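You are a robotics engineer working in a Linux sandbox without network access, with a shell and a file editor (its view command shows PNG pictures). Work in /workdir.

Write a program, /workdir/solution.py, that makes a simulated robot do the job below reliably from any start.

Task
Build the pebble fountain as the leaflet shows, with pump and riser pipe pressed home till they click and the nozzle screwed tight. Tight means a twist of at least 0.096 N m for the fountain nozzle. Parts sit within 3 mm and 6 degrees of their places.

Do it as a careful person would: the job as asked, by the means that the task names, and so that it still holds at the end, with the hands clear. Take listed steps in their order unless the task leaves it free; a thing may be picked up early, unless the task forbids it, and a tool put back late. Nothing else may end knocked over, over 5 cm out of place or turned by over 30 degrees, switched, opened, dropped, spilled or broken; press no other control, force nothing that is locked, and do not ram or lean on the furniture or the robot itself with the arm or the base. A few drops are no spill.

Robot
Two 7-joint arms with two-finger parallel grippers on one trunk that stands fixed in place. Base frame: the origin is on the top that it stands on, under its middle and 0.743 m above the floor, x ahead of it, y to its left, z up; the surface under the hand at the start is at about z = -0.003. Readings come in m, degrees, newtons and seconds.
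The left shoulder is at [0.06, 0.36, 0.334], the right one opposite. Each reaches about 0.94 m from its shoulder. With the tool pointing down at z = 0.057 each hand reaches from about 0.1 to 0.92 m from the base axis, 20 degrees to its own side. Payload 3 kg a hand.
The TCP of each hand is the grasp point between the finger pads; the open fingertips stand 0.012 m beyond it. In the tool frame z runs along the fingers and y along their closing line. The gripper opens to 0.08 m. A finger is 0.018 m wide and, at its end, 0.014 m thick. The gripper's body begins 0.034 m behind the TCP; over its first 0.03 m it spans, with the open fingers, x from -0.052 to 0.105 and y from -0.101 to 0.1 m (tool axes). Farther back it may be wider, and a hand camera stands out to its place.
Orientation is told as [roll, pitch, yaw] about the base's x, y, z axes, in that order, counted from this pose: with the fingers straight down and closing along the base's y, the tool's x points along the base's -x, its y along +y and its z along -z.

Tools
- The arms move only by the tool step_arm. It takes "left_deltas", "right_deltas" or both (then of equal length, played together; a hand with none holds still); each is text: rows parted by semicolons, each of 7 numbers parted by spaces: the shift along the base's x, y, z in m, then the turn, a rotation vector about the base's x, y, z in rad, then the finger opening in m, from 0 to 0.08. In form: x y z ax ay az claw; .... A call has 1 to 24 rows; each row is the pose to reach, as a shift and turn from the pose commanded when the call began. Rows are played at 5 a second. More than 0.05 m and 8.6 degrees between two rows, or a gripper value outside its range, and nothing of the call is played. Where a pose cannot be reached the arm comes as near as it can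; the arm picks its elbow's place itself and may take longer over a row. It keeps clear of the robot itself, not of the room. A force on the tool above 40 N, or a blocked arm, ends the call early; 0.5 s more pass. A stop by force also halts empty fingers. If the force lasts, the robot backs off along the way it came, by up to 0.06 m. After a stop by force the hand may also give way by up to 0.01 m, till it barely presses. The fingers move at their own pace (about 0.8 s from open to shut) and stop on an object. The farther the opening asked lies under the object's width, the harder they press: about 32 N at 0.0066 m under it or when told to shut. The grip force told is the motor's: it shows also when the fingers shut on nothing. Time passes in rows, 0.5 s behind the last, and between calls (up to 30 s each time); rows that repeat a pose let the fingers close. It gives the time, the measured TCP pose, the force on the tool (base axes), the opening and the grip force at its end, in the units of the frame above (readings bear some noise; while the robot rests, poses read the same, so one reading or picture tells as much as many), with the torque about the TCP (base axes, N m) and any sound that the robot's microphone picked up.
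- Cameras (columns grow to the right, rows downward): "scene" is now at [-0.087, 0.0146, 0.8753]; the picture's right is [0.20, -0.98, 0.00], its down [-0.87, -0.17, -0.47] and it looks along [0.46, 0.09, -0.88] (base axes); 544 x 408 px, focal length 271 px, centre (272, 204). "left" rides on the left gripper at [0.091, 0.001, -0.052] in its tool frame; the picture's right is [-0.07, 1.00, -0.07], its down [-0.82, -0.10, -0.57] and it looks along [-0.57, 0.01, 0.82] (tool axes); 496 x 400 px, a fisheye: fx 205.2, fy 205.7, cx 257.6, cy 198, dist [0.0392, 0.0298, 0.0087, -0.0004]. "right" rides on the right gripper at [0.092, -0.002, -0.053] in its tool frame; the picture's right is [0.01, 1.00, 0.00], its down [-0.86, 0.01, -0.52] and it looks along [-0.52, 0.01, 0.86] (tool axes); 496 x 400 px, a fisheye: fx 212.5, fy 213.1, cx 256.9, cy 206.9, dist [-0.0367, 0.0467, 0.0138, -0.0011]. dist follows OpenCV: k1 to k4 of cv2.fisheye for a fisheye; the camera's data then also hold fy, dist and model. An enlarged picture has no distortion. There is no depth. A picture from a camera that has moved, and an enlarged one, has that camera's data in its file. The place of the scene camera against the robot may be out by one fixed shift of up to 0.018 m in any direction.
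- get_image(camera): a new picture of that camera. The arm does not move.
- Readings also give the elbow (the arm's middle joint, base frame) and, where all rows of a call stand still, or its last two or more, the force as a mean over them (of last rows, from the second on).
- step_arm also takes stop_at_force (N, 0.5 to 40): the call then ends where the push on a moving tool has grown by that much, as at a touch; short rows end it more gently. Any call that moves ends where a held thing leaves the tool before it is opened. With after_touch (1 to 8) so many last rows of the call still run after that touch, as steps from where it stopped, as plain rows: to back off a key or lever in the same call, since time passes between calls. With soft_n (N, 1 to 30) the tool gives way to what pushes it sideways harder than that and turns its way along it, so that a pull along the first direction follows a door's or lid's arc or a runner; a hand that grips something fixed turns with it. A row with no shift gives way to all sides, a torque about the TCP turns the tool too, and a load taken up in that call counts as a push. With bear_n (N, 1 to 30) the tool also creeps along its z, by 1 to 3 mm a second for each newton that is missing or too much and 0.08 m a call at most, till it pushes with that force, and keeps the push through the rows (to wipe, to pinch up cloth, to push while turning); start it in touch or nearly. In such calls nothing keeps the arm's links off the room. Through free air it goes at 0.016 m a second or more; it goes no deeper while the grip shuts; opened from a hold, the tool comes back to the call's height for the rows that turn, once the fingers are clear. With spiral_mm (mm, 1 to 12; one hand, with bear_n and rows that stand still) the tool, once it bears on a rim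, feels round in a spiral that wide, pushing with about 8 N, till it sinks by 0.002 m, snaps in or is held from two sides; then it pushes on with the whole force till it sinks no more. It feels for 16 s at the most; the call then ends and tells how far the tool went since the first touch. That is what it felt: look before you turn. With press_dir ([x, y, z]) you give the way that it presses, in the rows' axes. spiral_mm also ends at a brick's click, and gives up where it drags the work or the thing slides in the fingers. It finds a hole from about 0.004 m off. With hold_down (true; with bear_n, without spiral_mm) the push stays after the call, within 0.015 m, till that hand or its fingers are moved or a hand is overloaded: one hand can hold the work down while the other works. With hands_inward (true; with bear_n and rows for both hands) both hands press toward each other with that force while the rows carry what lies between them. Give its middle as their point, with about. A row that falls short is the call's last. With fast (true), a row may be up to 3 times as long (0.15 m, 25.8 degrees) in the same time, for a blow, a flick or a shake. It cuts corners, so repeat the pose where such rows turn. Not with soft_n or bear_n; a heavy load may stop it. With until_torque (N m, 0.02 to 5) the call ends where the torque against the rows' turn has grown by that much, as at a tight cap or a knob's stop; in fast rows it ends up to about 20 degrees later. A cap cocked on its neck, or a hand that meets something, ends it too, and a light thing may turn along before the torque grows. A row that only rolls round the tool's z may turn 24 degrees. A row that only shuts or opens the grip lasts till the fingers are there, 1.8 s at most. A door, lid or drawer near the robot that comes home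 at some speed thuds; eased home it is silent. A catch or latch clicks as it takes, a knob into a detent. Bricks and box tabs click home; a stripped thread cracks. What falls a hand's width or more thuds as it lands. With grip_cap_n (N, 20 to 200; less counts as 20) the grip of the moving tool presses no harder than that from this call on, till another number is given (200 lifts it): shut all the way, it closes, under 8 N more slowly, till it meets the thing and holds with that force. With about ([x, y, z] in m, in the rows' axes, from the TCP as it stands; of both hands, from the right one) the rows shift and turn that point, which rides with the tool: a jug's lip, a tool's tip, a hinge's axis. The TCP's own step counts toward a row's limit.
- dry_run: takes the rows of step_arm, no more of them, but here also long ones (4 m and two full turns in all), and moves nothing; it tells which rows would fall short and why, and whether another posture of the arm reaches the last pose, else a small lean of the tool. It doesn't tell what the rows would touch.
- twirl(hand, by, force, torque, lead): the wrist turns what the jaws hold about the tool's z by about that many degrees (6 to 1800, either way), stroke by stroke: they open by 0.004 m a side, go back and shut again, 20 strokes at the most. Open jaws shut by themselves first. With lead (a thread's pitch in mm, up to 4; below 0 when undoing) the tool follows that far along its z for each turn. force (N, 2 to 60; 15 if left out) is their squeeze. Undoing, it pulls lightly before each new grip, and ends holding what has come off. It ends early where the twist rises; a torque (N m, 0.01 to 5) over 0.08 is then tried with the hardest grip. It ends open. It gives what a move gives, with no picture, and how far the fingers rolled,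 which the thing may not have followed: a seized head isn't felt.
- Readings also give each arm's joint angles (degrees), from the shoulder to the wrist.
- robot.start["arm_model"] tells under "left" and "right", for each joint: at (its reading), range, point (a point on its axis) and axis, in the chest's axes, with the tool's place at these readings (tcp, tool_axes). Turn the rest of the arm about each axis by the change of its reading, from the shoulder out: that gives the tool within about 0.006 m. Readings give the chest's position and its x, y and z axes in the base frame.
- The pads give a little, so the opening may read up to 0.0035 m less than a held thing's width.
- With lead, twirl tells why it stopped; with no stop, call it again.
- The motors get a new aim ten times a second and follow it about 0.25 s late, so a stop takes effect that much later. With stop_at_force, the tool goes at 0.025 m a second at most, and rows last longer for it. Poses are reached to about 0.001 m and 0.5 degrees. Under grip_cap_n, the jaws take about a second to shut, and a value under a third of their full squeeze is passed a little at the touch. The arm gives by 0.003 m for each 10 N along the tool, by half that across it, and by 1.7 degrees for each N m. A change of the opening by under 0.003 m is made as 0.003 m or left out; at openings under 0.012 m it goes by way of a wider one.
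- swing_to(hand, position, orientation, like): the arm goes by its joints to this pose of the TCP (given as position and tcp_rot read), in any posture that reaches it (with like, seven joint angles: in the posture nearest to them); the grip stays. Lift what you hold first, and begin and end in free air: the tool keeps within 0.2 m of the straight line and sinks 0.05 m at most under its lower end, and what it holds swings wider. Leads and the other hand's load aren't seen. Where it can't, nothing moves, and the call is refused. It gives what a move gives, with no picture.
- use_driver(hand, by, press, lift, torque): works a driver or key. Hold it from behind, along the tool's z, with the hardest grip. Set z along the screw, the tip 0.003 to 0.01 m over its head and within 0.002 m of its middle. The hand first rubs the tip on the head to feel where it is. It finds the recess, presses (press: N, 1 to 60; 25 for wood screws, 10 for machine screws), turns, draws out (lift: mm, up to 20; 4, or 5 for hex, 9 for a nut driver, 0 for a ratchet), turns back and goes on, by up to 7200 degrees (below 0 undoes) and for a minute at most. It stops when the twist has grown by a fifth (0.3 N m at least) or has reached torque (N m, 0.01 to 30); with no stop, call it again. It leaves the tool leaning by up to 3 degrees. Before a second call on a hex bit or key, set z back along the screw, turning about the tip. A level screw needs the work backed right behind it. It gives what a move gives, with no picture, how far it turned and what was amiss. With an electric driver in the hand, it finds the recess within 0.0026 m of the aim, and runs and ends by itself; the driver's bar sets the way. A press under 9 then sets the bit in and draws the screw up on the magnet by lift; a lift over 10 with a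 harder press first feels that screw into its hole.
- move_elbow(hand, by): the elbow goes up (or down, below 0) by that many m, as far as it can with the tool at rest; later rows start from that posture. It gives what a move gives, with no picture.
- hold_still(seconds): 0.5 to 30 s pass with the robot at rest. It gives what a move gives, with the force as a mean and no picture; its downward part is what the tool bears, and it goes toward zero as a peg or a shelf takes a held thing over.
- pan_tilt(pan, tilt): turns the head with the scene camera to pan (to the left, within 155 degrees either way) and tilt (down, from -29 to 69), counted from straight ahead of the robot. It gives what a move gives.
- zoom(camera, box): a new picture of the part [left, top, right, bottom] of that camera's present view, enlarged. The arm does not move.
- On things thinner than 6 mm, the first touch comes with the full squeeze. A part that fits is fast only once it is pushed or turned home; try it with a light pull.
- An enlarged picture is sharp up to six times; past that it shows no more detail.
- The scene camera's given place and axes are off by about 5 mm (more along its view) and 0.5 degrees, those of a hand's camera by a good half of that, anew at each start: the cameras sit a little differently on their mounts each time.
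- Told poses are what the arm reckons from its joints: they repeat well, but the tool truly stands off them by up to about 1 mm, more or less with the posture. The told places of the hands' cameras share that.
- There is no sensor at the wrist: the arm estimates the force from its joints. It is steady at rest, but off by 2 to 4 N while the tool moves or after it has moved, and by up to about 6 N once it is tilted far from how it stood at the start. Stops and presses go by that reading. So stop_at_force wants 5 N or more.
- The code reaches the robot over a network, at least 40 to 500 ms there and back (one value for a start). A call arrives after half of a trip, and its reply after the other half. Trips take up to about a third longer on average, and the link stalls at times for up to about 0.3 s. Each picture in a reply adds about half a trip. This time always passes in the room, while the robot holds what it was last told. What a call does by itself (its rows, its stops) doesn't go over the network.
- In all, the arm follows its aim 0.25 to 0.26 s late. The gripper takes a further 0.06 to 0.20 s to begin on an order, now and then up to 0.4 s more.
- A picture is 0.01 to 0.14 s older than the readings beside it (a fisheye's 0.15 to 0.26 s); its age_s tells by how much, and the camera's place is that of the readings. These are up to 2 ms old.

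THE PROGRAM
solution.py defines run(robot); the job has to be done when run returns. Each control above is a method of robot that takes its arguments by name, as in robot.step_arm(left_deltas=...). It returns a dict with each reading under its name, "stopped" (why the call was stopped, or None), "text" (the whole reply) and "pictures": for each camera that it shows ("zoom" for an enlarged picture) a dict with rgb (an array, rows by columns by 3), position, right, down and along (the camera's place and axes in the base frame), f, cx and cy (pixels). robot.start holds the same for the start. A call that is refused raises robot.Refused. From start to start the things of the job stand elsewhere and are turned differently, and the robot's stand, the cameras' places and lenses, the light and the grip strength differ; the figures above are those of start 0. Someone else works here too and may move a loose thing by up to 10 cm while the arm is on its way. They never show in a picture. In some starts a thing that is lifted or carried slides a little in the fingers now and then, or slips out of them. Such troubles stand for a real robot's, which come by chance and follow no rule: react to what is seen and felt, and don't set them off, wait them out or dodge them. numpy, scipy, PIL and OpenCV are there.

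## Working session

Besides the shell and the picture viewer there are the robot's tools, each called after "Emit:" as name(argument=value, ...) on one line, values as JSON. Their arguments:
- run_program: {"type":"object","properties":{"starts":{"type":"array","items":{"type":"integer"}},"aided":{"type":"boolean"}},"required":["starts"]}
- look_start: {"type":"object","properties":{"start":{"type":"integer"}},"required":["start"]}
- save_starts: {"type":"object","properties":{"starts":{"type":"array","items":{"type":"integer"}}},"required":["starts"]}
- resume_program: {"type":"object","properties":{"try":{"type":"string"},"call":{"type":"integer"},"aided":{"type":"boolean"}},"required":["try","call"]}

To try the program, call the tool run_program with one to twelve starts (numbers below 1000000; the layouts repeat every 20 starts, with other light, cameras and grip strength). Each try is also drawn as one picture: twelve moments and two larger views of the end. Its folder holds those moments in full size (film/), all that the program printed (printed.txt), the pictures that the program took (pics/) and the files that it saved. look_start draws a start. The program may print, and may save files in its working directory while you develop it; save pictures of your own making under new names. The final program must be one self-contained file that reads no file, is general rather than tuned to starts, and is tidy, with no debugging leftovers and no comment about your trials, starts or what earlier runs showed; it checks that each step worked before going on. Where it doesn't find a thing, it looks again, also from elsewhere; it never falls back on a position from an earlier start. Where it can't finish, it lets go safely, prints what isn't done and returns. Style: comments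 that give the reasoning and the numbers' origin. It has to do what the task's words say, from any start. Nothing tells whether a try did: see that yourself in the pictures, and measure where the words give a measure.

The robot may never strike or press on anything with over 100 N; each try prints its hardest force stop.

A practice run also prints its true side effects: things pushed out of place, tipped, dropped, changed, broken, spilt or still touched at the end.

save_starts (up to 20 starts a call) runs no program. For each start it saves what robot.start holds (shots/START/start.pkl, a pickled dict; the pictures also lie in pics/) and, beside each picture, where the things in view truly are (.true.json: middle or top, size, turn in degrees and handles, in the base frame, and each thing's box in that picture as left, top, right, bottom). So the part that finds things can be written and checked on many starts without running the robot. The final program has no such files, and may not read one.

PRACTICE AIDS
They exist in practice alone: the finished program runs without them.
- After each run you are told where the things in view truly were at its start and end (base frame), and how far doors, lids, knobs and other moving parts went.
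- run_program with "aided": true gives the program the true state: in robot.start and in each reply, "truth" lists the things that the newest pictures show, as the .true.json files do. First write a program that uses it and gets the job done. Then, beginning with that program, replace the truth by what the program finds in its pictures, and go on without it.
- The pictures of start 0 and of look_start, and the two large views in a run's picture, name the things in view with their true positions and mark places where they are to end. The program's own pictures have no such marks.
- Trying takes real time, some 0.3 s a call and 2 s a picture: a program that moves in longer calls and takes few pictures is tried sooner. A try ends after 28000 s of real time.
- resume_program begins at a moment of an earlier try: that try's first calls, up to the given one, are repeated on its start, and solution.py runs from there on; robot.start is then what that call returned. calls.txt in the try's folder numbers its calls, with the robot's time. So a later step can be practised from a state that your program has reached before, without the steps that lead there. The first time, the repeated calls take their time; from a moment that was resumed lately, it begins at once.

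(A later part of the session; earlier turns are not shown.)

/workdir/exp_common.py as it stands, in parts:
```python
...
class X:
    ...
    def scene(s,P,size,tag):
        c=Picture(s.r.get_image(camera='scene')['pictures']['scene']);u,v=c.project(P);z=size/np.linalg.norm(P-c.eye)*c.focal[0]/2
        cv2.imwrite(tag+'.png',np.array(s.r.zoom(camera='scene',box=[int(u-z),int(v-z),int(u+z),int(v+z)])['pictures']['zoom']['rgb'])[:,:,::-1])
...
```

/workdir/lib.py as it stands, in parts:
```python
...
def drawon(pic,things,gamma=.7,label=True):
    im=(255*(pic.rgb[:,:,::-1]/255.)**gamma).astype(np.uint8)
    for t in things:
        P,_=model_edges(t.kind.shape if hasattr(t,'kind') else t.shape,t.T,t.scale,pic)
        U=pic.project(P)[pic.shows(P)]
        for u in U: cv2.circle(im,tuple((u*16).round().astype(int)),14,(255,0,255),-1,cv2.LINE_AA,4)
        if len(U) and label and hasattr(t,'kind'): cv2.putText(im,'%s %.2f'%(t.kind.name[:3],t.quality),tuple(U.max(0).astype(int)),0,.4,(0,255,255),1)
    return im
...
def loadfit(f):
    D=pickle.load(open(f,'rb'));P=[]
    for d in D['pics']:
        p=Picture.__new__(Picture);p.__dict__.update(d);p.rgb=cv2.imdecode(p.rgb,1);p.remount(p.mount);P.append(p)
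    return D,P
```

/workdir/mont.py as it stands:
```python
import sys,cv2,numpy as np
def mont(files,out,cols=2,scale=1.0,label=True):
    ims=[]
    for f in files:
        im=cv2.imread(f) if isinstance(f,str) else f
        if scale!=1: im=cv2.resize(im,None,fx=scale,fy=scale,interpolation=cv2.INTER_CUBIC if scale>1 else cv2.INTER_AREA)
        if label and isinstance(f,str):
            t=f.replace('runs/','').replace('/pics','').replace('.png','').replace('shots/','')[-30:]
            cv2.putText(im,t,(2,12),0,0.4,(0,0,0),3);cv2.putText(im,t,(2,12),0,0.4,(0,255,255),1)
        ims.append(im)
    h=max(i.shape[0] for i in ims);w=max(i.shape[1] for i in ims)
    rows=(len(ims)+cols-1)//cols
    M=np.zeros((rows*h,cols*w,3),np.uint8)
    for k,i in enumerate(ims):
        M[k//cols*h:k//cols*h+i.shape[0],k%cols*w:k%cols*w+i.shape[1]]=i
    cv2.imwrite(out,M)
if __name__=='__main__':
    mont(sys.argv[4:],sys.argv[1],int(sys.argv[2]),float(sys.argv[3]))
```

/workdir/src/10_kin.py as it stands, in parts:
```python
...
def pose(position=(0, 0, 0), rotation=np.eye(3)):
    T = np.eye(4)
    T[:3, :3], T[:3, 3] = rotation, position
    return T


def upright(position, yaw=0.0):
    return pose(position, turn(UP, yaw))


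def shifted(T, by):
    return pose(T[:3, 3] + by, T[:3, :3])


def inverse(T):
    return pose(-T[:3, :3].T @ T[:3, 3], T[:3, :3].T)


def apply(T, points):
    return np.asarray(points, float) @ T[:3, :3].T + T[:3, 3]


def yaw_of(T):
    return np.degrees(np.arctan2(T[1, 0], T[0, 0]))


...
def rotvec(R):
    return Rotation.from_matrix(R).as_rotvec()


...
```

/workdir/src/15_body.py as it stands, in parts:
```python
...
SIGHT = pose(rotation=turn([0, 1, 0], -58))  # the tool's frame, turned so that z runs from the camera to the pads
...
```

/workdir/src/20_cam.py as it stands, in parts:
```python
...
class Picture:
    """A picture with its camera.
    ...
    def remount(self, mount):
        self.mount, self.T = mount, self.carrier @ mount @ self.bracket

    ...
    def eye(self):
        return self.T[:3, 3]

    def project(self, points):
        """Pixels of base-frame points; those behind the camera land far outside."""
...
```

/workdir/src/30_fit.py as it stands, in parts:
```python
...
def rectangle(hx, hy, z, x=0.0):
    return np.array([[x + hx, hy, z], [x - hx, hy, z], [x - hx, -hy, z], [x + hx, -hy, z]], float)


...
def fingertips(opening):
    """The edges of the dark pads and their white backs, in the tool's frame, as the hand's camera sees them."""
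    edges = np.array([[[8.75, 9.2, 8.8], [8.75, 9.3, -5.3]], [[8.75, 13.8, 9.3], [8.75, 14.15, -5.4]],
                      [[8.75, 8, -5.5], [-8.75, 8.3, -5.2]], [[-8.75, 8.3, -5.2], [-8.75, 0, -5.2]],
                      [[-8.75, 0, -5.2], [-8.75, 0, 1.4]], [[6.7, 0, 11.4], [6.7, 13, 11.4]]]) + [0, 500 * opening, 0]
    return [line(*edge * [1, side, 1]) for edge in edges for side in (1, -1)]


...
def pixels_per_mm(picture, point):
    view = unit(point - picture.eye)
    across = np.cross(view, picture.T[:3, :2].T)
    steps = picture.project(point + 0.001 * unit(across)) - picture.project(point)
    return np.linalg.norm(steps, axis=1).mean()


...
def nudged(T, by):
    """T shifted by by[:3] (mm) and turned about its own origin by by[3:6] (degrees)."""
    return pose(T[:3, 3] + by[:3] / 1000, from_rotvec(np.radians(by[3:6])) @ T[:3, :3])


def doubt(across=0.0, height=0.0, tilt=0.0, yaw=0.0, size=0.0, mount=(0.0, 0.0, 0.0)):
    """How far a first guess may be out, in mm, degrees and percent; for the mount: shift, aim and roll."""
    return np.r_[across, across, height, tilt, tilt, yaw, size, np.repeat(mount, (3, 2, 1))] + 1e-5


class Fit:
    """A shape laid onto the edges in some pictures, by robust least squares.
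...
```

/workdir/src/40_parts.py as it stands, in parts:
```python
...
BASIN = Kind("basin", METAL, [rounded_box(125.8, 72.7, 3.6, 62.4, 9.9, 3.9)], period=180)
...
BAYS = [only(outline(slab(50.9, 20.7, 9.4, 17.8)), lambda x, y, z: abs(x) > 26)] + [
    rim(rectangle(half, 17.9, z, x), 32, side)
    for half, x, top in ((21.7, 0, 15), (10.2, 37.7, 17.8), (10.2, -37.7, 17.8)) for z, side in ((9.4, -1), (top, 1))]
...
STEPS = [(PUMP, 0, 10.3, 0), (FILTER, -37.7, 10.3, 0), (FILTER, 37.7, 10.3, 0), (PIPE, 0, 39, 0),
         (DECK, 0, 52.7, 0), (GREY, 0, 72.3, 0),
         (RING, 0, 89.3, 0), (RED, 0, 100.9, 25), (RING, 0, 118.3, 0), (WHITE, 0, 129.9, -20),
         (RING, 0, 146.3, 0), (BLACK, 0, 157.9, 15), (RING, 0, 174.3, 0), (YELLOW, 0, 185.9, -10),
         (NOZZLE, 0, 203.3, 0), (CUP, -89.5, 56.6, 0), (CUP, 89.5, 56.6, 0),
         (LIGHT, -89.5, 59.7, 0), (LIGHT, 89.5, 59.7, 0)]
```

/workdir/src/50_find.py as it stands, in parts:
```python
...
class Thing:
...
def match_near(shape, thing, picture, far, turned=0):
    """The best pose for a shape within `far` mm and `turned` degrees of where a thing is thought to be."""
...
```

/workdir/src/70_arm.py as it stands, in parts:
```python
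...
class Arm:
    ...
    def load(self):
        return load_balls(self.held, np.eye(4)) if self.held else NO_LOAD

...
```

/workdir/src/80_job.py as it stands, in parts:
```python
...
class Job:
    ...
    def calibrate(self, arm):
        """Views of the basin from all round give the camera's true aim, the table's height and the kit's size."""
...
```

View /workdir/tmp/a.png

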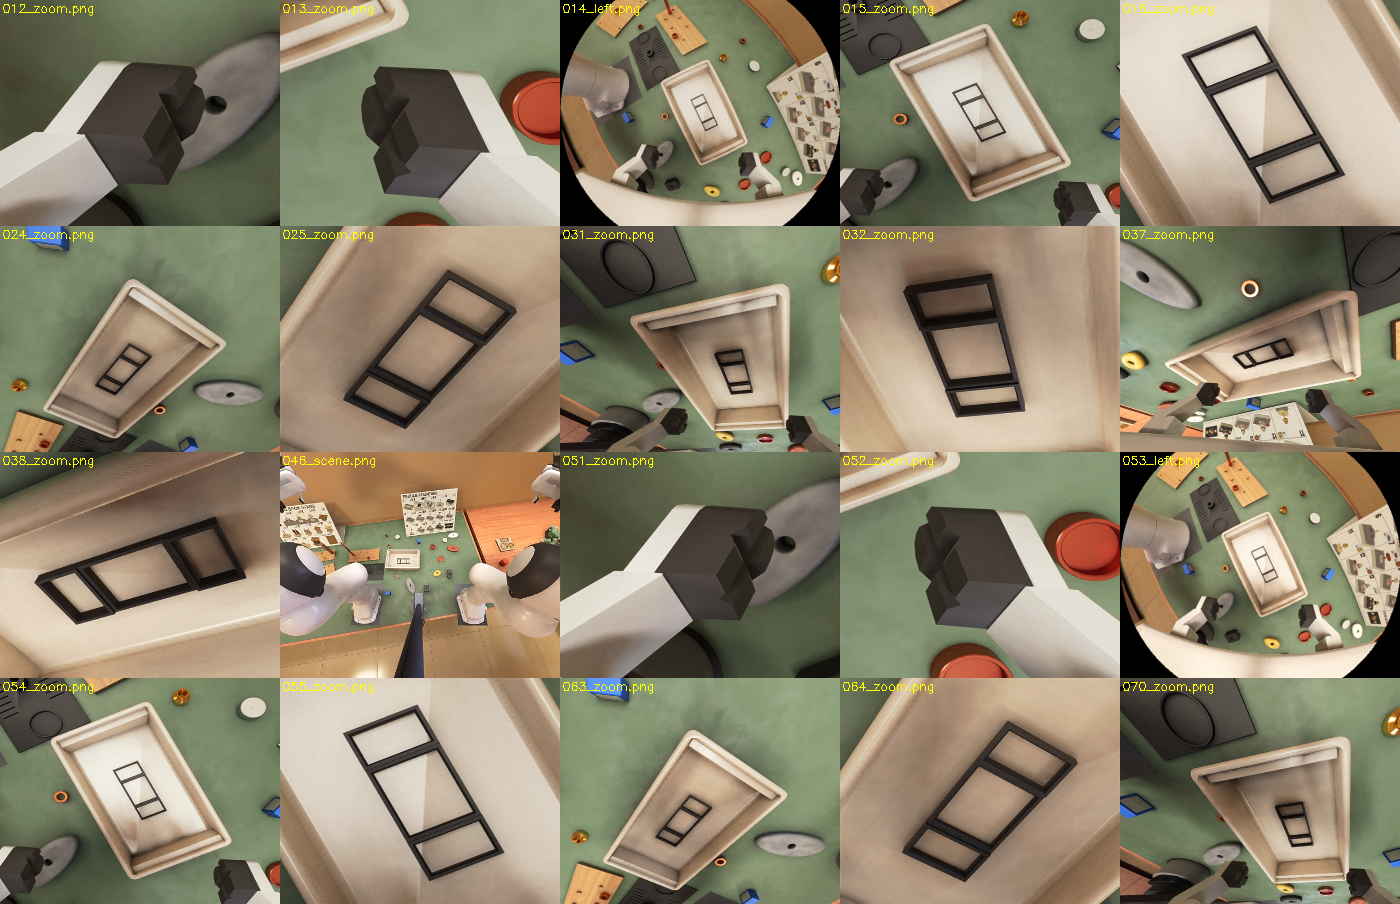

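```bash
cd /workdir && cat src/20_cam.py | sed -n '1,60p'; cat > tips.py <<'E'
import json,sys
from lib import *
from types import SimpleNamespace as NS
def tippics(run):
    "yields (tag, tool, pictures, calibration fit data)"
    js=sorted(glob.glob(run+'/pics/*.json'))
    J=[json.load(open(f)) for f in js[:90]]
    for f in sorted(glob.glob(run+'/f*calibrate.pkl')):
        D,P=loadfit(f);car=P[0].carrier;out=[]
        for i,d in enumerate(J):
            if ('left' in js[i] or 'right' in js[i]) and 'zoom' in js[i-1] and 'zoom' in js[i-2] and i>3:
                ps=[Picture(dict(J[k],rgb=cv2.imread(js[k][:-4]+'png')[:,:,::-1].copy()),car,np.eye(4),[],False) for k in (i-2,i-1)]
                if np.allclose(ps[0].bracket,P[0].bracket,atol=2e-5): out=ps;break
        if out: yield f,car@inverse(SIGHT),out,D,P
if __name__=='__main__':
  ims=[]
  for run in sorted(glob.glob('runs/'+sys.argv[1])):
    for f,tool,pictures,D,P in tippics(run):
        found, steps = [], np.linspace(-0.009, 0.009, 7)
        for n,shift in enumerate(sorted(product(steps, steps, steps[1::2]), key=np.linalg.norm)):
            for picture in pictures: picture.remount(pose(shift))
            fit = Fit(fingertips(.0799), pictures, tool, 1, doubt(mount=(3, 0, 0.4)), 2)
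            found.append((fit.closeness, pictures[0].mount,n))
        found.sort(key=lambda x:-x[0]);print(f)
        for c,m,n in found[:3]: print('  %.2f'%c,n,1000*m[:3,3],np.degrees(rotvec(m[:3,:3])))
        for p in pictures: p.remount(found[0][1]);ims.append(drawon(p,[NS(shape=fingertips(.0799),T=tool,scale=1)]))
  mont(ims,'tmp/a.png',4,.7)
E
./py tips.py '040*72'
```

```text
# ---------------------------------------------------------------- pictures

DARK_LEVEL = 12.0  # grey levels added before the logarithm, to keep down the grain in the dark
# Hue counts double against lightness: an edge in hue is never a shadow's.
OPPONENT = np.array([[1 / 3, 1 / 3, 1 / 3], [1.5, -1.5, 0], [0.5, 0.5, -1]], np.float32)


class Picture:
    """A picture with its camera.

    `mount` corrects the camera's told pose, in the frame of the `carrier` (a hand, or the camera itself).
    The boxes in `screens`, at first those of the `robot`, hide what is behind them.
    """

    def __init__(self, data, carrier=None, mount=np.eye(4), robot=(), whole=True):
        self.rgb = np.ascontiguousarray(data["rgb"], np.uint8)
        self.size = np.array(self.rgb.shape[1::-1])
        told = pose(data["position"], np.array([data["right"], data["down"], data["along"]]).T)
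        self.carrier = told if carrier is None else carrier
        self.bracket = inverse(self.carrier) @ told
        self.remount(mount)
        self.focal = np.array([data["f"], data.get("fy", data["f"])])
        self.centre = np.array([data["cx"], data["cy"]]) - 0.5  # told from the picture's corner
        self.dist = data.get("dist")
        self.robot, self.screens, self.whole = robot, list(robot), whole
        self.tints = self.bare = None

    def remount(self, mount):
        self.mount, self.T = mount, self.carrier @ mount @ self.bracket

    @property
    def eye(self):
        return self.T[:3, 3]

    def project(self, points):
        """Pixels of base-frame points; those behind the camera land far outside."""
        c = (np.asarray(points, float) - self.eye) @ self.T[:3, :3]
        if self.dist is None:
            return self.centre + self.focal * c[..., :2] / np.maximum(c[..., 2:], 1e-4)
        r = np.hypot(c[..., 0], c[..., 1]) + 1e-12
        a = np.minimum(np.arctan2(r, c[..., 2]), 1.6)
        a = a * np.polyval(np.r_[self.dist[::-1], 1], a * a)
        return self.centre + self.focal * c[..., :2] * (a / r)[..., None]

    def holds(self, pixels, margin=4):
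        inside = np.all((pixels >= margin) & (pixels <= self.size - 1 - margin), -1)
        if self.dist is not None:  # a fisheye's picture ends at a circle nearly as wide as its frame
            inside &= np.linalg.norm(pixels - self.centre, axis=-1) < 0.47 * self.size[0]
        return inside

    def shows(self, points, screens=None):
        """Which points lie in the picture with no screen between them and the lens."""
        seen = self.holds(self.project(points))
        if len(points) and self.screens:
            boxes, middle = np.array(screens or self.screens), points.mean(0)
            aside = np.cross(boxes[:, :3, 3] - self.eye, unit(middle - self.eye))
            room = np.linalg.norm(aside, axis=1) - np.linalg.norm(boxes[:, :3, :3], axis=(1, 2))
            housing = 0.02 / np.linalg.norm(points - self.eye, axis=1)
runs/040_start72/f00_001_calibrate.pkl
  0.76 19 [2.31 0.11 3.26] [ 0.   -0.   -0.16]
  0.76 21 [2.31 0.11 3.26] [ 0.   -0.   -0.16]
  0.76 32 [2.31 0.11 3.26] [ 0.   -0.   -0.16]
runs/040_start72/f00_002_calibrate.pkl
  0.76 18 [2.41 0.16 3.06] [ 0.   -0.   -0.17]
  0.76 11 [2.41 0.16 3.06] [ 0.   -0.   -0.17]
  0.76 21 [2.41 0.16 3.06] [ 0.   -0.   -0.17]
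```

View /workdir/tmp/a.png

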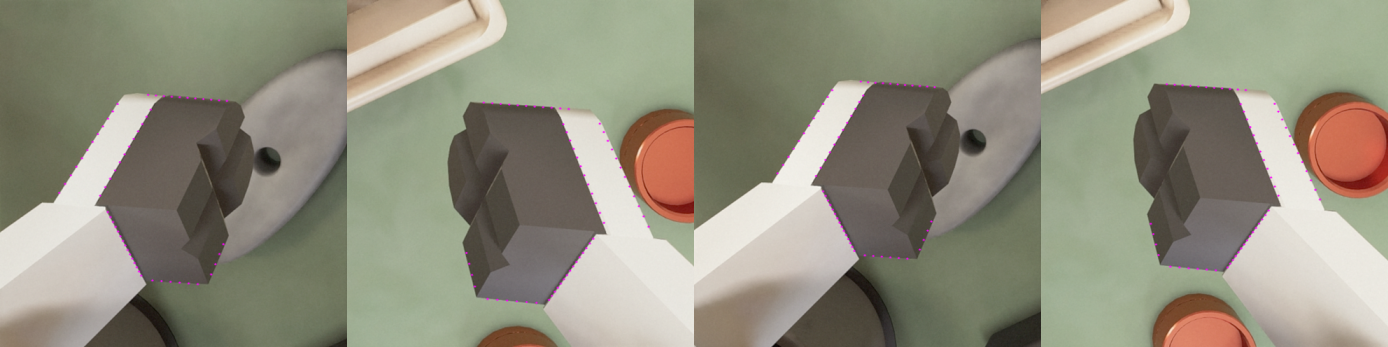

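```bash
cd /workdir && cat > tmp/x.py <<'E'
from tips import *
ims=[]
for f,tool,pictures,D,P in tippics(glob.glob('runs/040*72')[0]):
    print('T0',1000*D['T0'][:3,3],D['scale0'],'m0',1000*P[0].mount[:3,3],np.degrees(rotvec(P[0].mount[:3,:3])))
    m=nudged(np.eye(4),np.array([2.35,.13,3.15,0,0,-.16]))
    for p in P: p.remount(m)
    sigma = doubt(across=10, height=5, yaw=3, size=2, mount=(0.3, 0.3, 0))
    fit=NS(T=upright([.3246,.1252,.0008],-90.2),scale=1.013)
    for k,(sh,ps,r) in enumerate([(BASIN.shape,P[::2],8),(BASIN.shape+BAYS,P,2),(BASIN.shape+BAYS,P,2)]):
        fit=Fit(sh,ps,fit.T,fit.scale,sigma,r)
        for p in P: p.remount(P[0].mount)
        print('%.2f %.2f'%(fit.support,fit.closeness),1000*fit.T[:3,3],'%.3f'%fit.scale,1000*P[0].mount[:3,3],np.degrees(rotvec(P[0].mount[:3,:3])))
    print([round(Fit(BASIN.shape, [picture], fit.T, fit.scale, doubt(1), 1).support,2) for picture in P[::2]])
    ims=[drawon(p,[NS(shape=BASIN.shape+BAYS,T=fit.T,scale=fit.scale)]) for p in P]
mont(ims,'tmp/a.png',4,.7)
E
./py tmp/x.py; grep -h "calibrate pump" runs/03[789]*/log.txt runs/040*/log.txt | sed 's/  */ /g' | cut -c25-130
```

```text
T0 [323.86 125.42   0.97] 0.9941887683025536 m0 [1.98 0.63 3.53] [ 0.35 -0.51 -0.16]
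0.72 0.54 [323.82 125.42   0.8 ] 0.995 [2.01 0.51 3.41] [ 0.27 -0.51 -0.16]
0.78 0.48 [324.01 125.15  -3.29] 1.010 [3.22 1.13 3.27] [ 0.35 -0.12 -0.16]
0.79 0.49 [323.94 125.29  -3.94] 1.012 [3.95 1.42 3.11] [ 0.46 -0.25 -0.16]
[np.float64(0.47), np.float64(0.91), np.float64(0.97), np.float64(0.93)]
T0 [324.   125.59   0.84] 0.9953638484840353 m0 [2.01 1.09 3.28] [ 0.59 -0.56 -0.17]
0.77 0.58 [323.99 125.58   0.89] 0.995 [1.98 1.07 3.35] [ 0.59 -0.55 -0.16]
0.65 0.43 [324.52 125.98   0.83] 1.004 [0.83 3.02 2.61] [ 1.38 -0.23 -0.17]
0.74 0.47 [324.93 125.13  -1.42] 1.019 [0.56 4.84 1.2 ] [ 1.98  0.05 -0.17]
[np.float64(0.83), np.float64(0.7), np.float64(0.66), np.float64(0.68)]
mp sup 0.94/0.68 mv [-0. -0.1 0.5 0.2 -0.1 -0.6 -0.9 0.1 -0.4 0.1] at [372.9 133.6 -8.1] -95.1 sc 0.957
mp sup 0.89/0.62 mv [-0. -0.1 0.1 0.1 -0. -0.2 -0.4 0.1 -0.2 0. ] at [373.7 134.1 -8.2] -95.1 sc 0.962
mp sup 0.96/0.70 mv [ 0.1 -0.1 0.5 -0.2 -0.1 -0.3 0.5 0.1 0.2 0.1] at [375.5 101.7 -3.6] -88.4 sc 1.021
mp sup 0.94/0.70 mv [ 0. 0. 0.5 0. -0.3 -0.1 -0.1 0.3 -0.1 -0. ] at [375.3 101.6 -4.1] -88.3 sc 1.021
mp sup 0.96/0.73 mv [ 0.1 -0.1 0.6 0. -0.2 -0.4 -0. 0.3 -0.1 0.1] at [409.4 114.5 -5.5] -105.4 sc 1.019
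mp sup 0.94/0.72 mv [-0.1 0.1 0.1 0.1 -0.1 -0. -0.1 0.3 -0.1 -0. ] at [409. 114.6 -6. ] -105.5 sc 1.020
mp sup 0.98/0.78 mv [-0. -0.1 0.3 -0. 0.1 -0.4 0.3 -0.7 0. -0.1] at [404.9 21.9 -7.5] -105.6 sc 0.997
mp sup 0.98/0.78 mv [-0. -0. 0.2 -0. 0.1 -0. 0.2 -0.3 0. -0. ] at [405.1 21. -8.4] -105.4 sc 0.997
mp sup 0.94/0.73 mv [-0. 0.1 0.5 0.1 -0.2 -0.6 -0.5 0.2 -0.2 0.2] at [372.6 133.6 -7.9] -95.2 sc 0.957
mp sup 0.90/0.64 mv [-0. -0. 0.3 0.1 -0.1 -0.2 -0.4 0.1 -0.2 0. ] at [373.7 134.1 -7.7] -95.3 sc 0.961
mp sup 0.95/0.68 mv [ 0.1 -0.2 0.4 -0.1 0. -0.5 0.4 -0.1 0.2 0.1] at [375.5 101.6 -3.8] -88.3 sc 1.023
mp sup 0.75/0.57 mv [ 0.1 -0. 0.6 -0.1 -0.2 -0.3 0.1 0.3 0.1 0.1] at [375.2 101.5 -4.6] -88.2 sc 1.024
mp sup 0.95/0.73 mv [ 0.1 0.1 0.3 -0.1 0. -0.3 0.3 -0.2 0.1 0.1] at [409.3 114.6 -6.3] -105.4 sc 1.023
mp sup 0.95/0.74 mv [-0.1 0.1 0.1 0. -0. -0.1 0.1 0. -0. -0. ] at [409. 114.6 -5.9] -105.6 sc 1.021
mp sup 0.95/0.67 mv [-0.2 -0. 0.9 -0.2 0. -0.6 0.8 -0.8 0.3 -0.1] at [404.7 21.9 -5.9] -105.6 sc 0.993
mp sup 0.96/0.72 mv [ 0.1 0.2 0.2 -0.1 0.1 -0.1 0.2 -0.3 0.1 -0. ] at [405.1 21. -8.3] -105.4 sc 0.998
mp sup 0.94/0.72 mv [ 0.5 -0.2 0.6 0.1 -0.3 -0.1 0.1 0.4 -0.1 0.1] at [335.5 131.5 0.4] -81.2 sc 0.961
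mp sup 0.93/0.68 mv [ 0. -0. 0.2 0.1 -0.1 -0.2 -0.2 0.3 -0.1 0.1] at [335.8 131.7 0.9] -81.1 sc 0.959
mp sup 0.94/0.72 mv [-0. 0. 0.6 0.2 -0.2 -0.7 -0.6 0.2 -0.2 0.2] at [372.7 133.6 -7.8] -95.2 sc 0.956
mp sup 0.91/0.67 mv [ 0. -0.1 0.2 0.1 -0.1 -0.2 -0.7 0.4 -0.3 0.1] at [373.7 134.1 -8. ] -95.1 sc 0.962
mp sup 0.94/0.65 mv [-0. 0.1 0.7 -0.2 0. -0.8 1. -0.3 0.3 0. ] at [404.9 22.2 -6.6] -105.8 sc 0.994
mp sup 0.98/0.78 mv [-0. -0. 0. -0.1 0.1 -0.1 0.2 -0.4 0.1 -0. ] at [404.8 21.1 -7.1] -105.3 sc 0.996
mp sup 0.93/0.64 mv [ 0.9 -0.9 1.3 0.2 -0.8 1.1 0.3 0.2 -0.3 -0.4] at [336.1 130.7 0.5] -81.2 sc 0.957
mp sup 0.94/0.65 mv [ 0.1 -0.1 0.7 0.1 -0.3 -0.4 -0.3 0.3 -0.1 0. ] at [336. 131.8 1.3] -81.0 sc 0.959
mp sup 0.92/0.63 mv [ 0.1 -0.1 0.2 0. -0. -0.5 0.1 0.1 -0. 0.1] at [314.1 58.4 -6.9] -92.3 sc 1.008
mp sup 0.93/0.68 mv [-0. -0. 0.4 0. -0. -0.6 0.1 -0. -0. 0.1] at [313.9 58.3 -6.8] -92.2 sc 1.011
mp sup 0.78/0.48 mv [ 0.1 -0.2 -4.3 -0. 1.6 1.3 0.5 -0.2 -0. 0.4] at [324. 125.2 -3.3] -90.6 sc 1.010
mp sup 0.65/0.43 mv [ 0.5 0.4 -0.1 -0.3 1. -1.2 2. -0.7 0.8 0.3] at [324.5 126. 0.7] -91.0 sc 1.005
mp sup 0.91/0.65 mv [ 0. -0.2 -0.2 -0. 0.6 -1.3 0.3 -0.9 0. 0.2] at [324.6 125.2 0.8] -90.2 sc 1.013
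mp sup 0.92/0.64 mv [ 0. 0. -0.1 0.1 -0.3 0.3 -0.4 0.8 -0.2 -0. ] at [336.6 97.2 -4.8] -78.5 sc 1.023
mp sup 0.96/0.74 mv [-0.1 0. 0.5 -0.1 0. -0.7 0.5 -0.2 0.2 0.1] at [335.9 97.4 -4.9] -78.8 sc 1.027
mp sup 0.93/0.71 mv [-0.1 -0.2 0.8 -0. -0.2 -0.6 0.2 0.1 0.1 0.1] at [361.5 103.8 -2.3] -97.9 sc 0.983
mp sup 0.92/0.67 mv [ 0.1 -0.2 -0.1 0.1 0. 0.2 0. -0.1 -0.1 -0.1] at [362.4 104.6 -4.5] -97.8 sc 0.989
mp sup 0.93/0.64 mv [-0. 0.1 0.4 -0.1 -0.2 -0.1 0.3 0.3 0.1 -0. ] at [ 422.8 -176.9 -5.2] -1.9 sc 0.989
mp sup 0.96/0.75 mv [-0. 0.1 0.5 -0.1 -0. -0.5 0.4 -0.1 0.1 0.1] at [ 422.8 -177.7 -5.1] -1.8 sc 0.991
mp sup 0.94/0.74 mv [ 0.1 -0. 0.5 -0. -0.2 -0.1 0.2 0.2 0. -0. ] at [329.8 -63.8 0.7] -79.8 sc 1.008
mp sup 0.94/0.71 mv [-0.1 0.1 0.3 0.1 0.1 -0.4 -0.4 -0.2 -0.2 0.1] at [330. -63.7 0.6] -79.9 sc 1.011
```

```bash
cd /workdir && cat > tmp/x.py <<'E'
from tips import *
ims=[]
for f,tool,pictures,D,P in list(tippics(glob.glob('runs/040*72')[0]))[:1]:
    m=nudged(np.eye(4),np.array([2.35,.13,3.15,0,0,-.16]))
    for p in P: p.remount(m)
    sigma = doubt(across=10, height=5, yaw=3, size=2, mount=(0.3, 0.3, 0))
    fit=NS(T=upright([.3246,.1252,.0008],-90.2),scale=1.013)
    fit=Fit(BASIN.shape,P[::2],fit.T,fit.scale,sigma,8)
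    for p in P: p.remount(P[0].mount)
    ims=[drawon(p,[NS(shape=BASIN.shape+BAYS,T=fit.T,scale=fit.scale)],1) for p in P]
    for p in P: p.remount(m)
    for a,b in zip(P[::2],P[1::2]):
        g=Fit(BASIN.shape,[a],fit.T,1.0,doubt(10,10,0,3),8);h=Fit(BAYS,[b],g.T,1.0,doubt(10,10,0,3),3)
        print('%.2f'%g.support,1000*g.T[:3,3],'%.2f'%yaw_of(g.T),'%.2f'%h.support,1000*h.T[:3,3],'%.2f'%yaw_of(h.T),1000*a.eye)
mont(ims[::2]+ims[1:4:2],'tmp/a.png',3,1)
E
./py tmp/x.py; python3 -c "
import json,glob
for s in (12,32,52,72):
  for f in glob.glob(f'shots/{s}/pics/*scene.true.json'): print(s,json.load(open(f))[0] if isinstance(json.load(open(f)),list) else str(json.load(open(f)))[:300])"
```

```text
1.00 [327.32 124.46   3.84] -90.38 1.00 [327.59 124.53   3.52] -90.39 [323.27 128.15 355.68]
1.00 [324.61 124.02   0.02] -90.24 0.98 [324.96 123.95   0.75] -90.27 [385.69  15.47 309.73]
0.92 [323.92 125.92  -0.91] -90.42 0.88 [323.58 126.02  -0.77] -90.35 [363.54 242.39 189.74]
0.95 [323.   126.37  -0.83] -90.56 0.80 [322.7  125.73  -0.75] -90.62 [221.61 189.6  177.24]
12 {'time_s': 0.0, 'things': [{'name': 'fountain basin', 'centre': [0.325, 0.124, 0.031], 'size': [0.254, 0.147, 0.063], 'yaw': -90.0, 'tilt': 0, 'foot_top_z': [0.0, 0.062], 'box': [233, 171, 317, 232]}, {'name': 'filter cartridge', 'centre': [0.497, 0.008, 0.017], 'size': [0.02, 0.035, 0.033], 'yaw': 
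```

View /workdir/tmp/a.png

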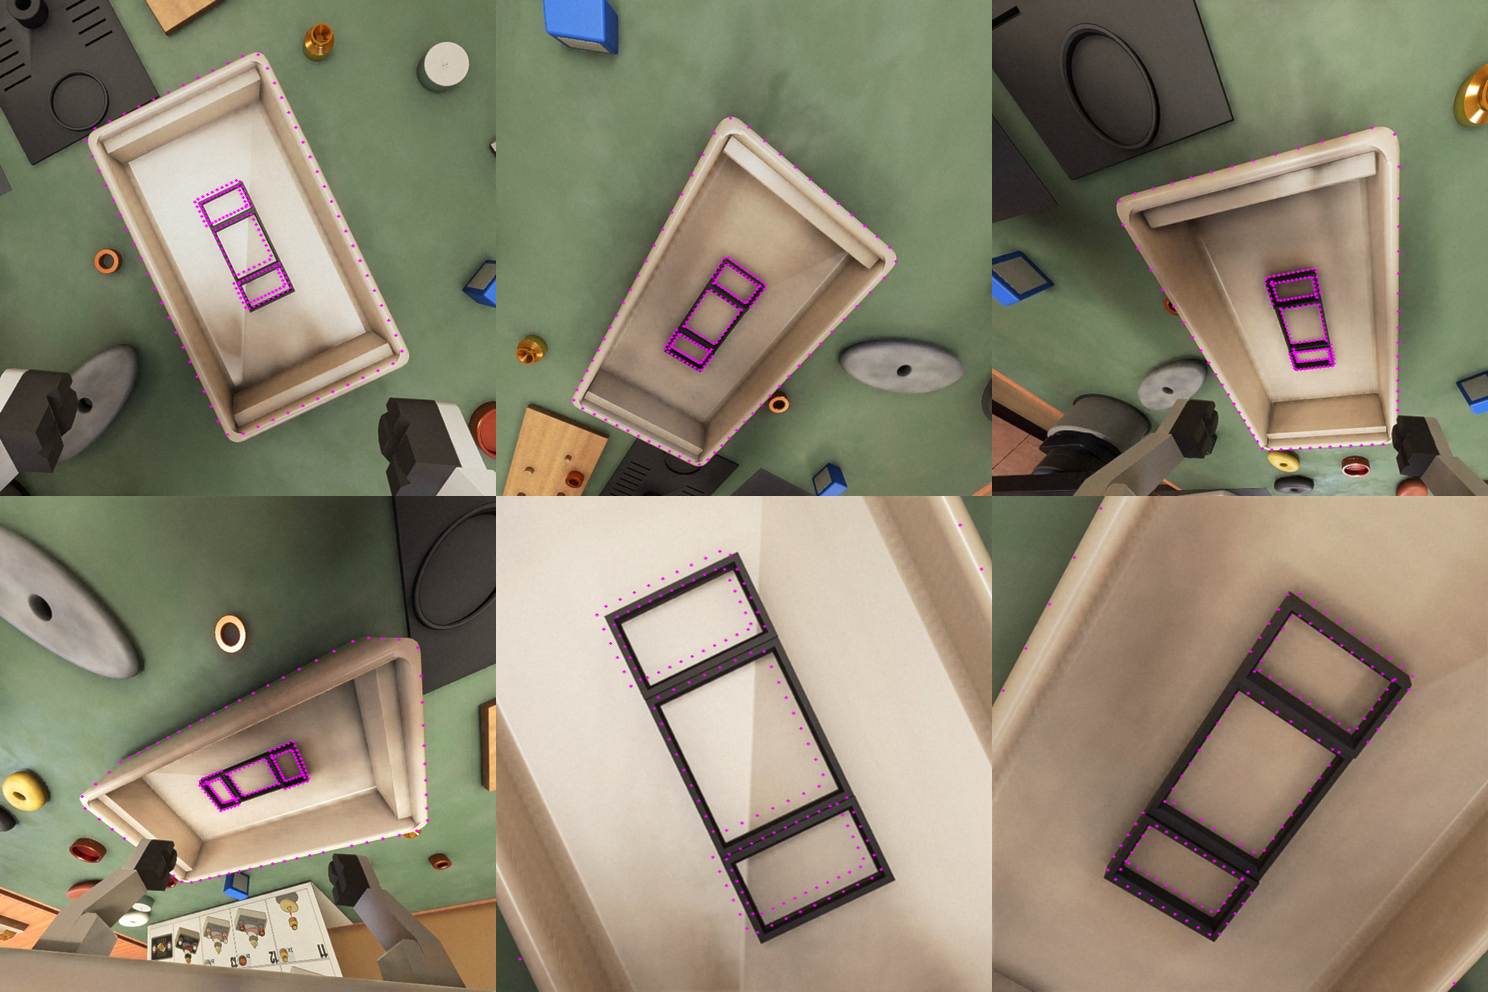

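```bash
cd /workdir && cat > tmp/x.py <<'E'
from tips import *
def tipfit(tool,pictures):
    found, steps = [], np.linspace(-0.009, 0.009, 7)
    for shift in sorted(product(steps, steps, steps[1::2]), key=np.linalg.norm):
        for picture in pictures: picture.remount(pose(shift))
        fit = Fit(fingertips(.0799), pictures, tool, 1, doubt(mount=(3, 0, 0.4)), 2)
        found.append((fit.closeness, pictures[0].mount))
        if fit.closeness>.68: break
    return max(found,key=first)
for run in sorted(glob.glob('runs/040*')+glob.glob('runs/039*')):
  for f,tool,pictures,D,P in tippics(run):
    c,m=tipfit(tool,pictures);print(f[5:16],'%.2f'%c,end=' ')
    for aim in (.3,1.5):
        for p in P: p.remount(m)
        sigma = doubt(across=10, height=5, yaw=3, size=2, mount=(0.3, aim, 0))
        fit=NS(T=shifted(D['T'],np.array([.002,.002,.003])),scale=D['scale']-.01)
        for k,(sh,ps,r) in enumerate([(BASIN.shape,P[::2],8),(BASIN.shape+BAYS,P,2)]):
            fit=Fit(sh,ps,fit.T,fit.scale,sigma,r)
            for p in P: p.remount(P[0].mount)
        print('| %.2f %.2f'%(fit.support,fit.closeness),(1000*fit.T[:3,3]).round(1),'%.3f'%fit.scale,(1000*(P[0].mount-m)[:3,3]).round(1),np.degrees(rotvec(P[0].mount[:3,:3]))[:2].round(1),end=' ')
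    print()
E
./py tmp/x.py | sed 's/  */ /g'
```

```text
040_start71 0.73 | 0.93 0.68 [313.9 58.3 -6.8] 1.011 [-1. -0. -0.2] [-0.1 0. ] | 0.93 0.68 [313.9 58.3 -6.8] 1.011 [-1. -0. -0.2] [-0.1 0. ] 
040_start72 0.76 | 0.78 0.48 [324. 125.2 -3.2] 1.010 [0.9 1.1 0.1] [ 0.4 -0.1] | 0.75 0.48 [324.9 125.9 -2.3] 1.013 [-0.5 4.2 0.8] [1.9 0.1] 
040_start72 0.76 | 0.72 0.45 [324.3 126.2 2.8] 1.000 [-2. 2.2 -1.5] [ 1.1 -0.6] | 0.66 0.44 [324.5 126. 0.5] 1.005 [-1.5 3.1 -0.3] [ 1.5 -0.2] 
```

```bash
cd /workdir && cat > tmp/x.py <<'E'
from tips import *
from scipy.optimize import least_squares
for f in sorted(glob.glob('runs/040*7[124]/f*calibrate.pkl')):
    D,P=loadfit(f)
    obs=[]
    for a,b in zip(P[::2],P[1::2]):
        g=Fit(BASIN.shape,[a],D['T'],D['scale'],doubt(10,10,0,3),8)
        g=Fit(BASIN.shape+BAYS,[a,b],g.T,g.scale,doubt(10,10,2,3),2)
        pts=np.r_[rectangle(120,70,62),rectangle(50,20,12)]/1000
        obs.append((a,a.project(apply(g.T,pts*g.scale)),g))
    def res(x):
        out=[]
        for a,u,g in obs:
            a.remount(nudged(np.eye(4),x[5:11]));T=upright(x[:3]/1000,x[3])
            out.append((a.project(apply(T,pts*x[4]))-u)/pixels_per_mm(a,T[:3,3]))
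        return np.ravel(out)
    r=least_squares(res,np.r_[1000*D['T'][:3,3],yaw_of(D['T']),1,np.zeros(6)])
    print(f[5:26],'used',1000*D['pics'][0]['mount'][:3,3],'free',r.x,'%.3f'%r.x[4],'rms',np.sqrt((r.fun.reshape(4,-1)**2).mean(1)),[round(float(o[2].closeness),2) for o in obs])
E
./py tmp/x.py | sed 's/  */ /g'
```

```text
040_start71/f00_001_c used [ 3.04 -2.62 0.52] free [314.08 58.43 -6.89 -92.21 1.01 2.54 -2.53 0.7 0.25 0.31 0.09] 1.008 rms [0.16 0.13 0.16 0.24] [0.82, 0.6, 0.66, 0.61]
040_start71/f00_002_c used [-2.15 3.19 -1.01] free [313.82 58.23 -6.46 -92.21 1.01 -3.44 3.19 -1.35 -0.06 0.17 -0.05] 1.012 rms [0.13 0.2 0.15 0.18] [0.81, 0.69, 0.66, 0.62]
040_start72/f00_001_c used [1.98 0.63 3.53] free [323.72 125.2 -1.05 -93.35 1.01 1.01 1.61 1.46 2.55 -0.19 1.59] 1.015 rms [0.88 0.43 0.45 0.72] [0.87, 0.81, 0.71, 0.66]
040_start72/f00_002_c used [2.01 1.09 3.28] free [323.86 125.38 -1.99 -93.29 1.02 1.55 1.97 1.19 2.6 -0.25 1.49] 1.018 rms [0.9 0.42 0.45 0.62] [0.89, 0.8, 0.69, 0.66]
040_start72/f00_003_c used [-0.75 -0.56 4.16] free [324.61 125.22 0.29 -89.96 1.02 -2.09 -0.09 2.19 -0.23 0.29 -0.33] 1.018 rms [0.11 0.2 0.19 0.22] [0.87, 0.78, 0.72, 0.69]
040_start74/f00_001_c used [-2.61 2.8 -4.9 ] free [361.44 103.8 -2.09 -97.88 0.98 -3.92 3.08 -5.08 0.21 0.04 -0.28] 0.985 rms [0.1 0.18 0.1 0.19] [0.83, 0.7, 0.71, 0.68]
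040_start74/f00_002_c used [-0.96 2.31 -0.28] free [362.2 104.63 -4.24 -97.75 0.99 -0.93 2.4 0.05 -0.42 0.1 0.11] 0.987 rms [0.2 0.17 0.24 0.44] [0.85, 0.71, 0.69, 0.72]
```

```bash
cd /workdir && cat > tmp/x.py <<'E'
from tips import *
for f in sorted(glob.glob('runs/040*7[2]/f*calibrate.pkl')):
    D,P=loadfit(f);print(f)
    T=upright([.3246,.1252,.0003],-90.1)
    for a,b in zip(P[::2],P[1::2]):
        g=Fit(BASIN.shape,[a],D['T'],1.014,doubt(10,10,0,3),8)
        g=Fit(BASIN.shape+BAYS,[a,b],g.T,g.scale,doubt(10,10,2,3),2)
        m=inverse(a.carrier)@T@inverse(g.T)@a.carrier@a.mount
        print(1000*m[:3,3],np.degrees(rotvec(m[:3,:3])),'bracket',1000*a.bracket[:3,3],np.degrees(rotvec(a.bracket[:3,:3])),a.focal,a.centre)
E
./py tmp/x.py | sed 's/  */ /g'; cat runs/040_start72/pics/014_left.json | tr -d ' \n'; grep -n "^ *\(9\|10\|11\|12\|13\|14\|15\) " runs/040_start72/calls.txt | cut -c1-200
```

```text
runs/040_start72/f00_001_calibrate.pkl
[ 2.08 -0.86 1.3 ] [ 0.27 -0.31 -0.59] bracket [ 3.98 0.44 -107.17] [18.34 17.89 84.69] [402.2 402.2] [232. 242.]
[-1.76 -1.47 0.74] [-0.31 0.21 -0.03] bracket [ 3.95 0.35 -106.98] [18.24 17.94 84.77] [345.9 345.9] [206. 391.1]
[ 0.31 1.1 -0.1 ] [-0.28 -0.23 -0.27] bracket [ 3.72 0.82 -107.1 ] [18.39 17.93 84.71] [231.6 231.6] [315.2 325.4]
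[-0.6 1.16 1.71] [-0.14 -0.01 -0.63] bracket [ 3.87 0.24 -107.01] [18.35 17.98 84.73] [201.8 201.8] [254.4 279. ]
runs/040_start72/f00_002_calibrate.pkl
[ 2.01 -0.56 1.49] [ 0.35 -0.26 -0.63] bracket [ 3.84 0.38 -107.01] [18.34 17.9 84.71] [402.2 402.2] [232. 242.]
[-1.59 -1.45 0.82] [-0.3 0.19 -0.04] bracket [ 3.72 0.07 -107.17] [18.21 18. 84.76] [348.4 348.4] [205.9 390.3]
[0.09 1.26 0.09] [-0.26 -0.2 -0.26] bracket [ 3.91 0.27 -107.19] [18.38 17.87 84.69] [231.2 231.2] [316.2 327.7]
[-0.75 0.94 1.36] [-0.15 -0. -0.62] bracket [ 3.93 0.32 -106.87] [18.34 17.96 84.66] [202.3 202.3] [253.4 280. ]
runs/040_start72/f00_003_calibrate.pkl
[-1.14 -0.66 2.82] [-0.31 0.09 -0.16] bracket [ 6.34 -1.9 -109.7 ] [16.93 14.33 92.41] [411.7 411.7] [240.2 264. ]
[-1.65 -0.26 3.25] [-0.1 0.38 -0.23] bracket [ 6.27 -1.82 -109.67] [16.83 14.43 92.48] [399. 399.] [210.1 410.2]
[-1.61 -0.62 3.19] [-0.23 0.27 -0.05] bracket [ 5.88 -1.87 -109.54] [17.06 14.34 92.34] [265.4 265.4] [319.1 357. ]
[-1.93 0.42 3.08] [-0.06 0.4 -0.27] bracket [ 6.16 -2.35 -109.4 ] [17.03 14.42 92.44] [279.7 279.7] [243.7 329. ]
{"position":[0.3227,0.1274,0.3595],"right":[0.8976,-0.4406,-0.017],"down":[-0.4408,-0.8976,-0.0061],"along":[-0.0126,0.0129,-0.9999],"f":206.2,"cx":248.7,"cy":197.1,"fy":206.8,"dist":[-0.0102,0.0402,0.012,-0.0002],"model":"fisheye","age_s":0.215}9:9 16.8 s step_arm
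10:10 17.0 s zoom
11:11 17.2 s zoom
12:12 17.5 s get_image
13:13 18.5 s zoom
14:14 18.7 s zoom
15:15 20.1 s swing_to
```

```bash
cd /workdir && cat > tmp/x.py <<'E'
from tips import *
for f in sorted(glob.glob('runs/040*72/f0*.pkl'))[3:22]:
    if 'examine' not in f and 'take' not in f: continue
    D,P=loadfit(f);kind=STEPS[int(f.split('/')[-1][1:3])][0]
    tool=P[0].carrier@inverse(SIGHT);left=np.allclose(tool,D['tools'][0],atol=1e-3)
    if left: P[0].remount(nudged(np.eye(4),np.array([2.35,.13,3.15,0,0,-.16])))
    g=match_near(kind.shape,Thing(kind,D['T'],1.0095),P[0],5)
    g=Fit(kind.shape,P,g,1.0095,doubt(3,5,0,3),3)
    print(f[-20:],'LR'[not left],'%.2f %.2f'%(g.support,g.closeness),1000*g.T[:3,3],'%.1f'%yaw_of(g.T),'in tool',1000*(inverse(tool)@g.T)[:3,3])
E
./py tmp/x.py | sed 's/  */ /g'; grep "  in \|seat\|whole" runs/040_start72/log.txt | cut -c1-160; grep -h "  in pump\|  in filter" runs/040*/log.txt | cut -c1-100
```

```text
f00_004_examine0.pkl L 0.94 0.54 [119.73 -51.11 -2.14] 0.0 in tool [ 0.4 2.33 118.94]
t72/f00_005_take.pkl L 0.64 0.40 [120.48 -52.46 -0.8 ] -0.6 in tool [ 0.63 -0.1 27.6 ]
f00_006_examine0.pkl L 0.93 0.58 [120.76 -51.3 -2.33] 0.4 in tool [ 0.63 2.09 119.84]
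t72/f00_007_take.pkl L 0.72 0.48 [122.05 -53.31 -0.81] -0.1 in tool [ 0.55 -0.05 27.82]
f00_008_examine0.pkl L 0.91 0.68 [104.75 -60.07 -2.56] 118.7 in tool [ 1.8 -0.28 118.76]
t72/f00_009_take.pkl L 0.74 0.49 [103.57 -61.9 -1.02] 117.6 in tool [ 1.82 -0.07 28.53]
f01_019_examine0.pkl L 1.00 0.91 [494.95 8.83 -2.08] 115.7 in tool [-21.44 0.09 120.69]
f01_020_examine0.pkl R 1.00 0.89 [496.68 8.76 1.94] 115.9 in tool [ 2.29 -3.61 117.94]
f01_021_examine0.pkl L 1.00 0.91 [494.38 7.07 -3.28] 115.8 in tool [-21.28 3.24 125.79]
f01_022_examine0.pkl R 1.00 0.90 [496.76 8.79 2. ] 115.9 in tool [ 1.02 -4.31 117.3 ]
  in cal [0.47 0.97 0.97 0.93]
  in cal [0.77 0.88 0.73 0.69]
  in cal [1.   0.98 0.97 0.91]
232 400 move<measure_seat<insert l [321.5 124.8 106.6] F [-1.2, 1.2, -0.8] w 0.0347  
233 402 move<measure_seat<insert l [350.9 124.7 105.6] F [1.5, 0.5, -0.8] w 0.0347  
235 404 move<measure_seat<insert l [291.3 125.1 105.8] F [1.4, -0.6, -3.4] w 0.0347  
  fit 00_011_whole pump sup 0.69/0.62 mv [ 1.8 -0.6 -0.  -0.8] at [326.3 125.    0.7] -91.4 sc 1.009
  fit 00_012_seat pump sup 0.67/0.44 mv [-0.4  0.3  0.7 -1. ] at [326.  122.4   1.4] -91.6 sc 1.009
  in pump: left 6.5 short 0.0 depth 8.0 off [ 1.41 -3.26  0.66] -1.00 err [-0.02  0.48] [ 0.29 -0.3  -0.2 ]
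244 416 move<measure_seat<insert l [321.6 125.1 106.1] F [-0.2, 1.2, -1.6] w 0.0347  
245 418 move<measure_seat<insert l [351.9 125.8 105.5] F [1.2, 0.4, 0.5] w 0.0347  
247 420 move<measure_seat<insert l [291.4 125.  105.8] F [2.6, 0.5, 0.5] w 0.0347  
  fit 00_014_whole pump sup 0.74/0.67 mv [ 2.  -0.7  0.1 -0.8] at [326.5 125.    0.8] -91.4 sc 1.009
  fit 00_015_seat pump sup 0.69/0.47 mv [-0.2  0.3  0.8 -1. ] at [326.2 122.3   1.6] -91.6 sc 1.009
  in pump: left 6.3 short 0.0 depth 8.0 off [ 1.62 -3.31  0.83] -1.00 err [-0.11 -0.85] [-0.31 -0.29 -0.17]
256 433 move<measure_seat<insert l [322.  124.7 105.9] F [0.2, -0.7, -1.8] w 0.0347  
257 435 move<measure_seat<insert l [351.5 124.9 105.1] F [-0.3, 0.6, 0.0] w 0.0347  
259 437 move<measure_seat<insert l [291.6 124.8 106.5] F [0.6, -1.1, -0.2] w 0.0347  
  fit 00_017_whole pump sup 0.73/0.63 mv [ 2.1 -0.3  0.1 -0.8] at [326.6 125.3   0.8] -91.4 sc 1.009
  fit 00_018_seat pump sup 0.68/0.46 mv [-0.1  0.5  0.8 -1. ] at [326.3 122.5   1.5] -91.6 sc 1.009
  in pump: left 1.0 short 0.0 depth 8.0 off [ 1.71 -3.07  0.76] -1.00 err [ 0.53 -0.49] [-0.1  -0.09  0.01]
  in pump: left 0.2 short 0.0 depth 8.0 off [-0.02 -0.05  0.36] 0.09 err [-0.04  0.44] [ 0.    0.   
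  in filter: left -0.6 short 0.0 depth 8.0 off [ 0.14 -0.06  0.29] 0.09 err [0.4  0.23] [ 0.2  -0.11
  in filter: left -0.8 short 0.0 depth 8.0 off [-0.14 -0.39 -0.04] -0.11 err [ 0.18 -0.42] [0.   0. 
  in pump: left 6.5 short 0.0 depth 8.0 off [ 1.41 -3.26  0.66] -1.00 err [-0.02  0.48] [ 0.29 -0.3 
  in pump: left 6.3 short 0.0 depth 8.0 off [ 1.62 -3.31  0.83] -1.00 err [-0.11 -0.85] [-0.31 -0.29
  in pump: left 1.0 short 0.0 depth 8.0 off [ 1.71 -3.07  0.76] -1.00 err [ 0.53 -0.49] [-0.1  -0.09
  in pump: left 0.4 short 0.0 depth 8.0 off [-0.22 -0.13  0.34] -0.24 err [-0.11 -0.22] [ 0.   -0.  
  in filter: left -1.3 short 0.0 depth 8.0 off [-0.84 -0.4   0.93] -0.25 err [-0.14  0.3 ] [0.57 0.2
  in filter: left -1.0 short 0.0 depth 8.0 off [ 0.21 -0.95 -0.7 ] 0.34 err [ 0.14 -0.39] [ 0.47  0.
  in pump: left -0.1 short 0.0 depth 8.0 off [-0.49 -0.98  0.79] -0.01 err [-0.48 -0.51] [-0.11 -0.0
  in filter: left -1.1 short 0.0 depth 8.0 off [-0.07 -0.05  0.01] 0.01 err [-0.27 -0.  ] [-0.1   0.
  in filter: left 3.0 short 0.0 depth 8.0 off [-0.23 -0.69  0.29] 0.29 err [0.64 0.62] [0.14 0.28 0.
  in pump: left 0.5 short 0.0 depth 8.0 off [ 0.09 -0.41  0.22] 0.02 err [-0.38  0.53] [-0.09  0.3  
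  in filter: left -1.1 short 0.0 depth 8.0 off [-0.7  -0.2  -0.59] -0.13 err [ 0.52 -0.09] [ 0.2  -0
  in filter: left -1.3 short 0.0 depth 8.0 off [-0.28  0.12 -0.07] -0.18 err [ 0.01 -0.72] [-0.01 -0
  in pump: left 0.4 short 0.0 depth 8.0 off [ 0.33  0.36 -0.21] 0.01 err [0.35 0.18] [-0.12  0.08 -0
  in filter: left -1.0 short 0.0 depth 8.0 off [ 0.38 -0.25  0.35] -0.09 err [0.52 0.46] [-0.05  0.3
  in filter: left -0.5 short 0.0 depth 8.0 off [-0.29 -1.21 -0.49] 0.01 err [ 0.08 -0.27] [-0.02  0.
```

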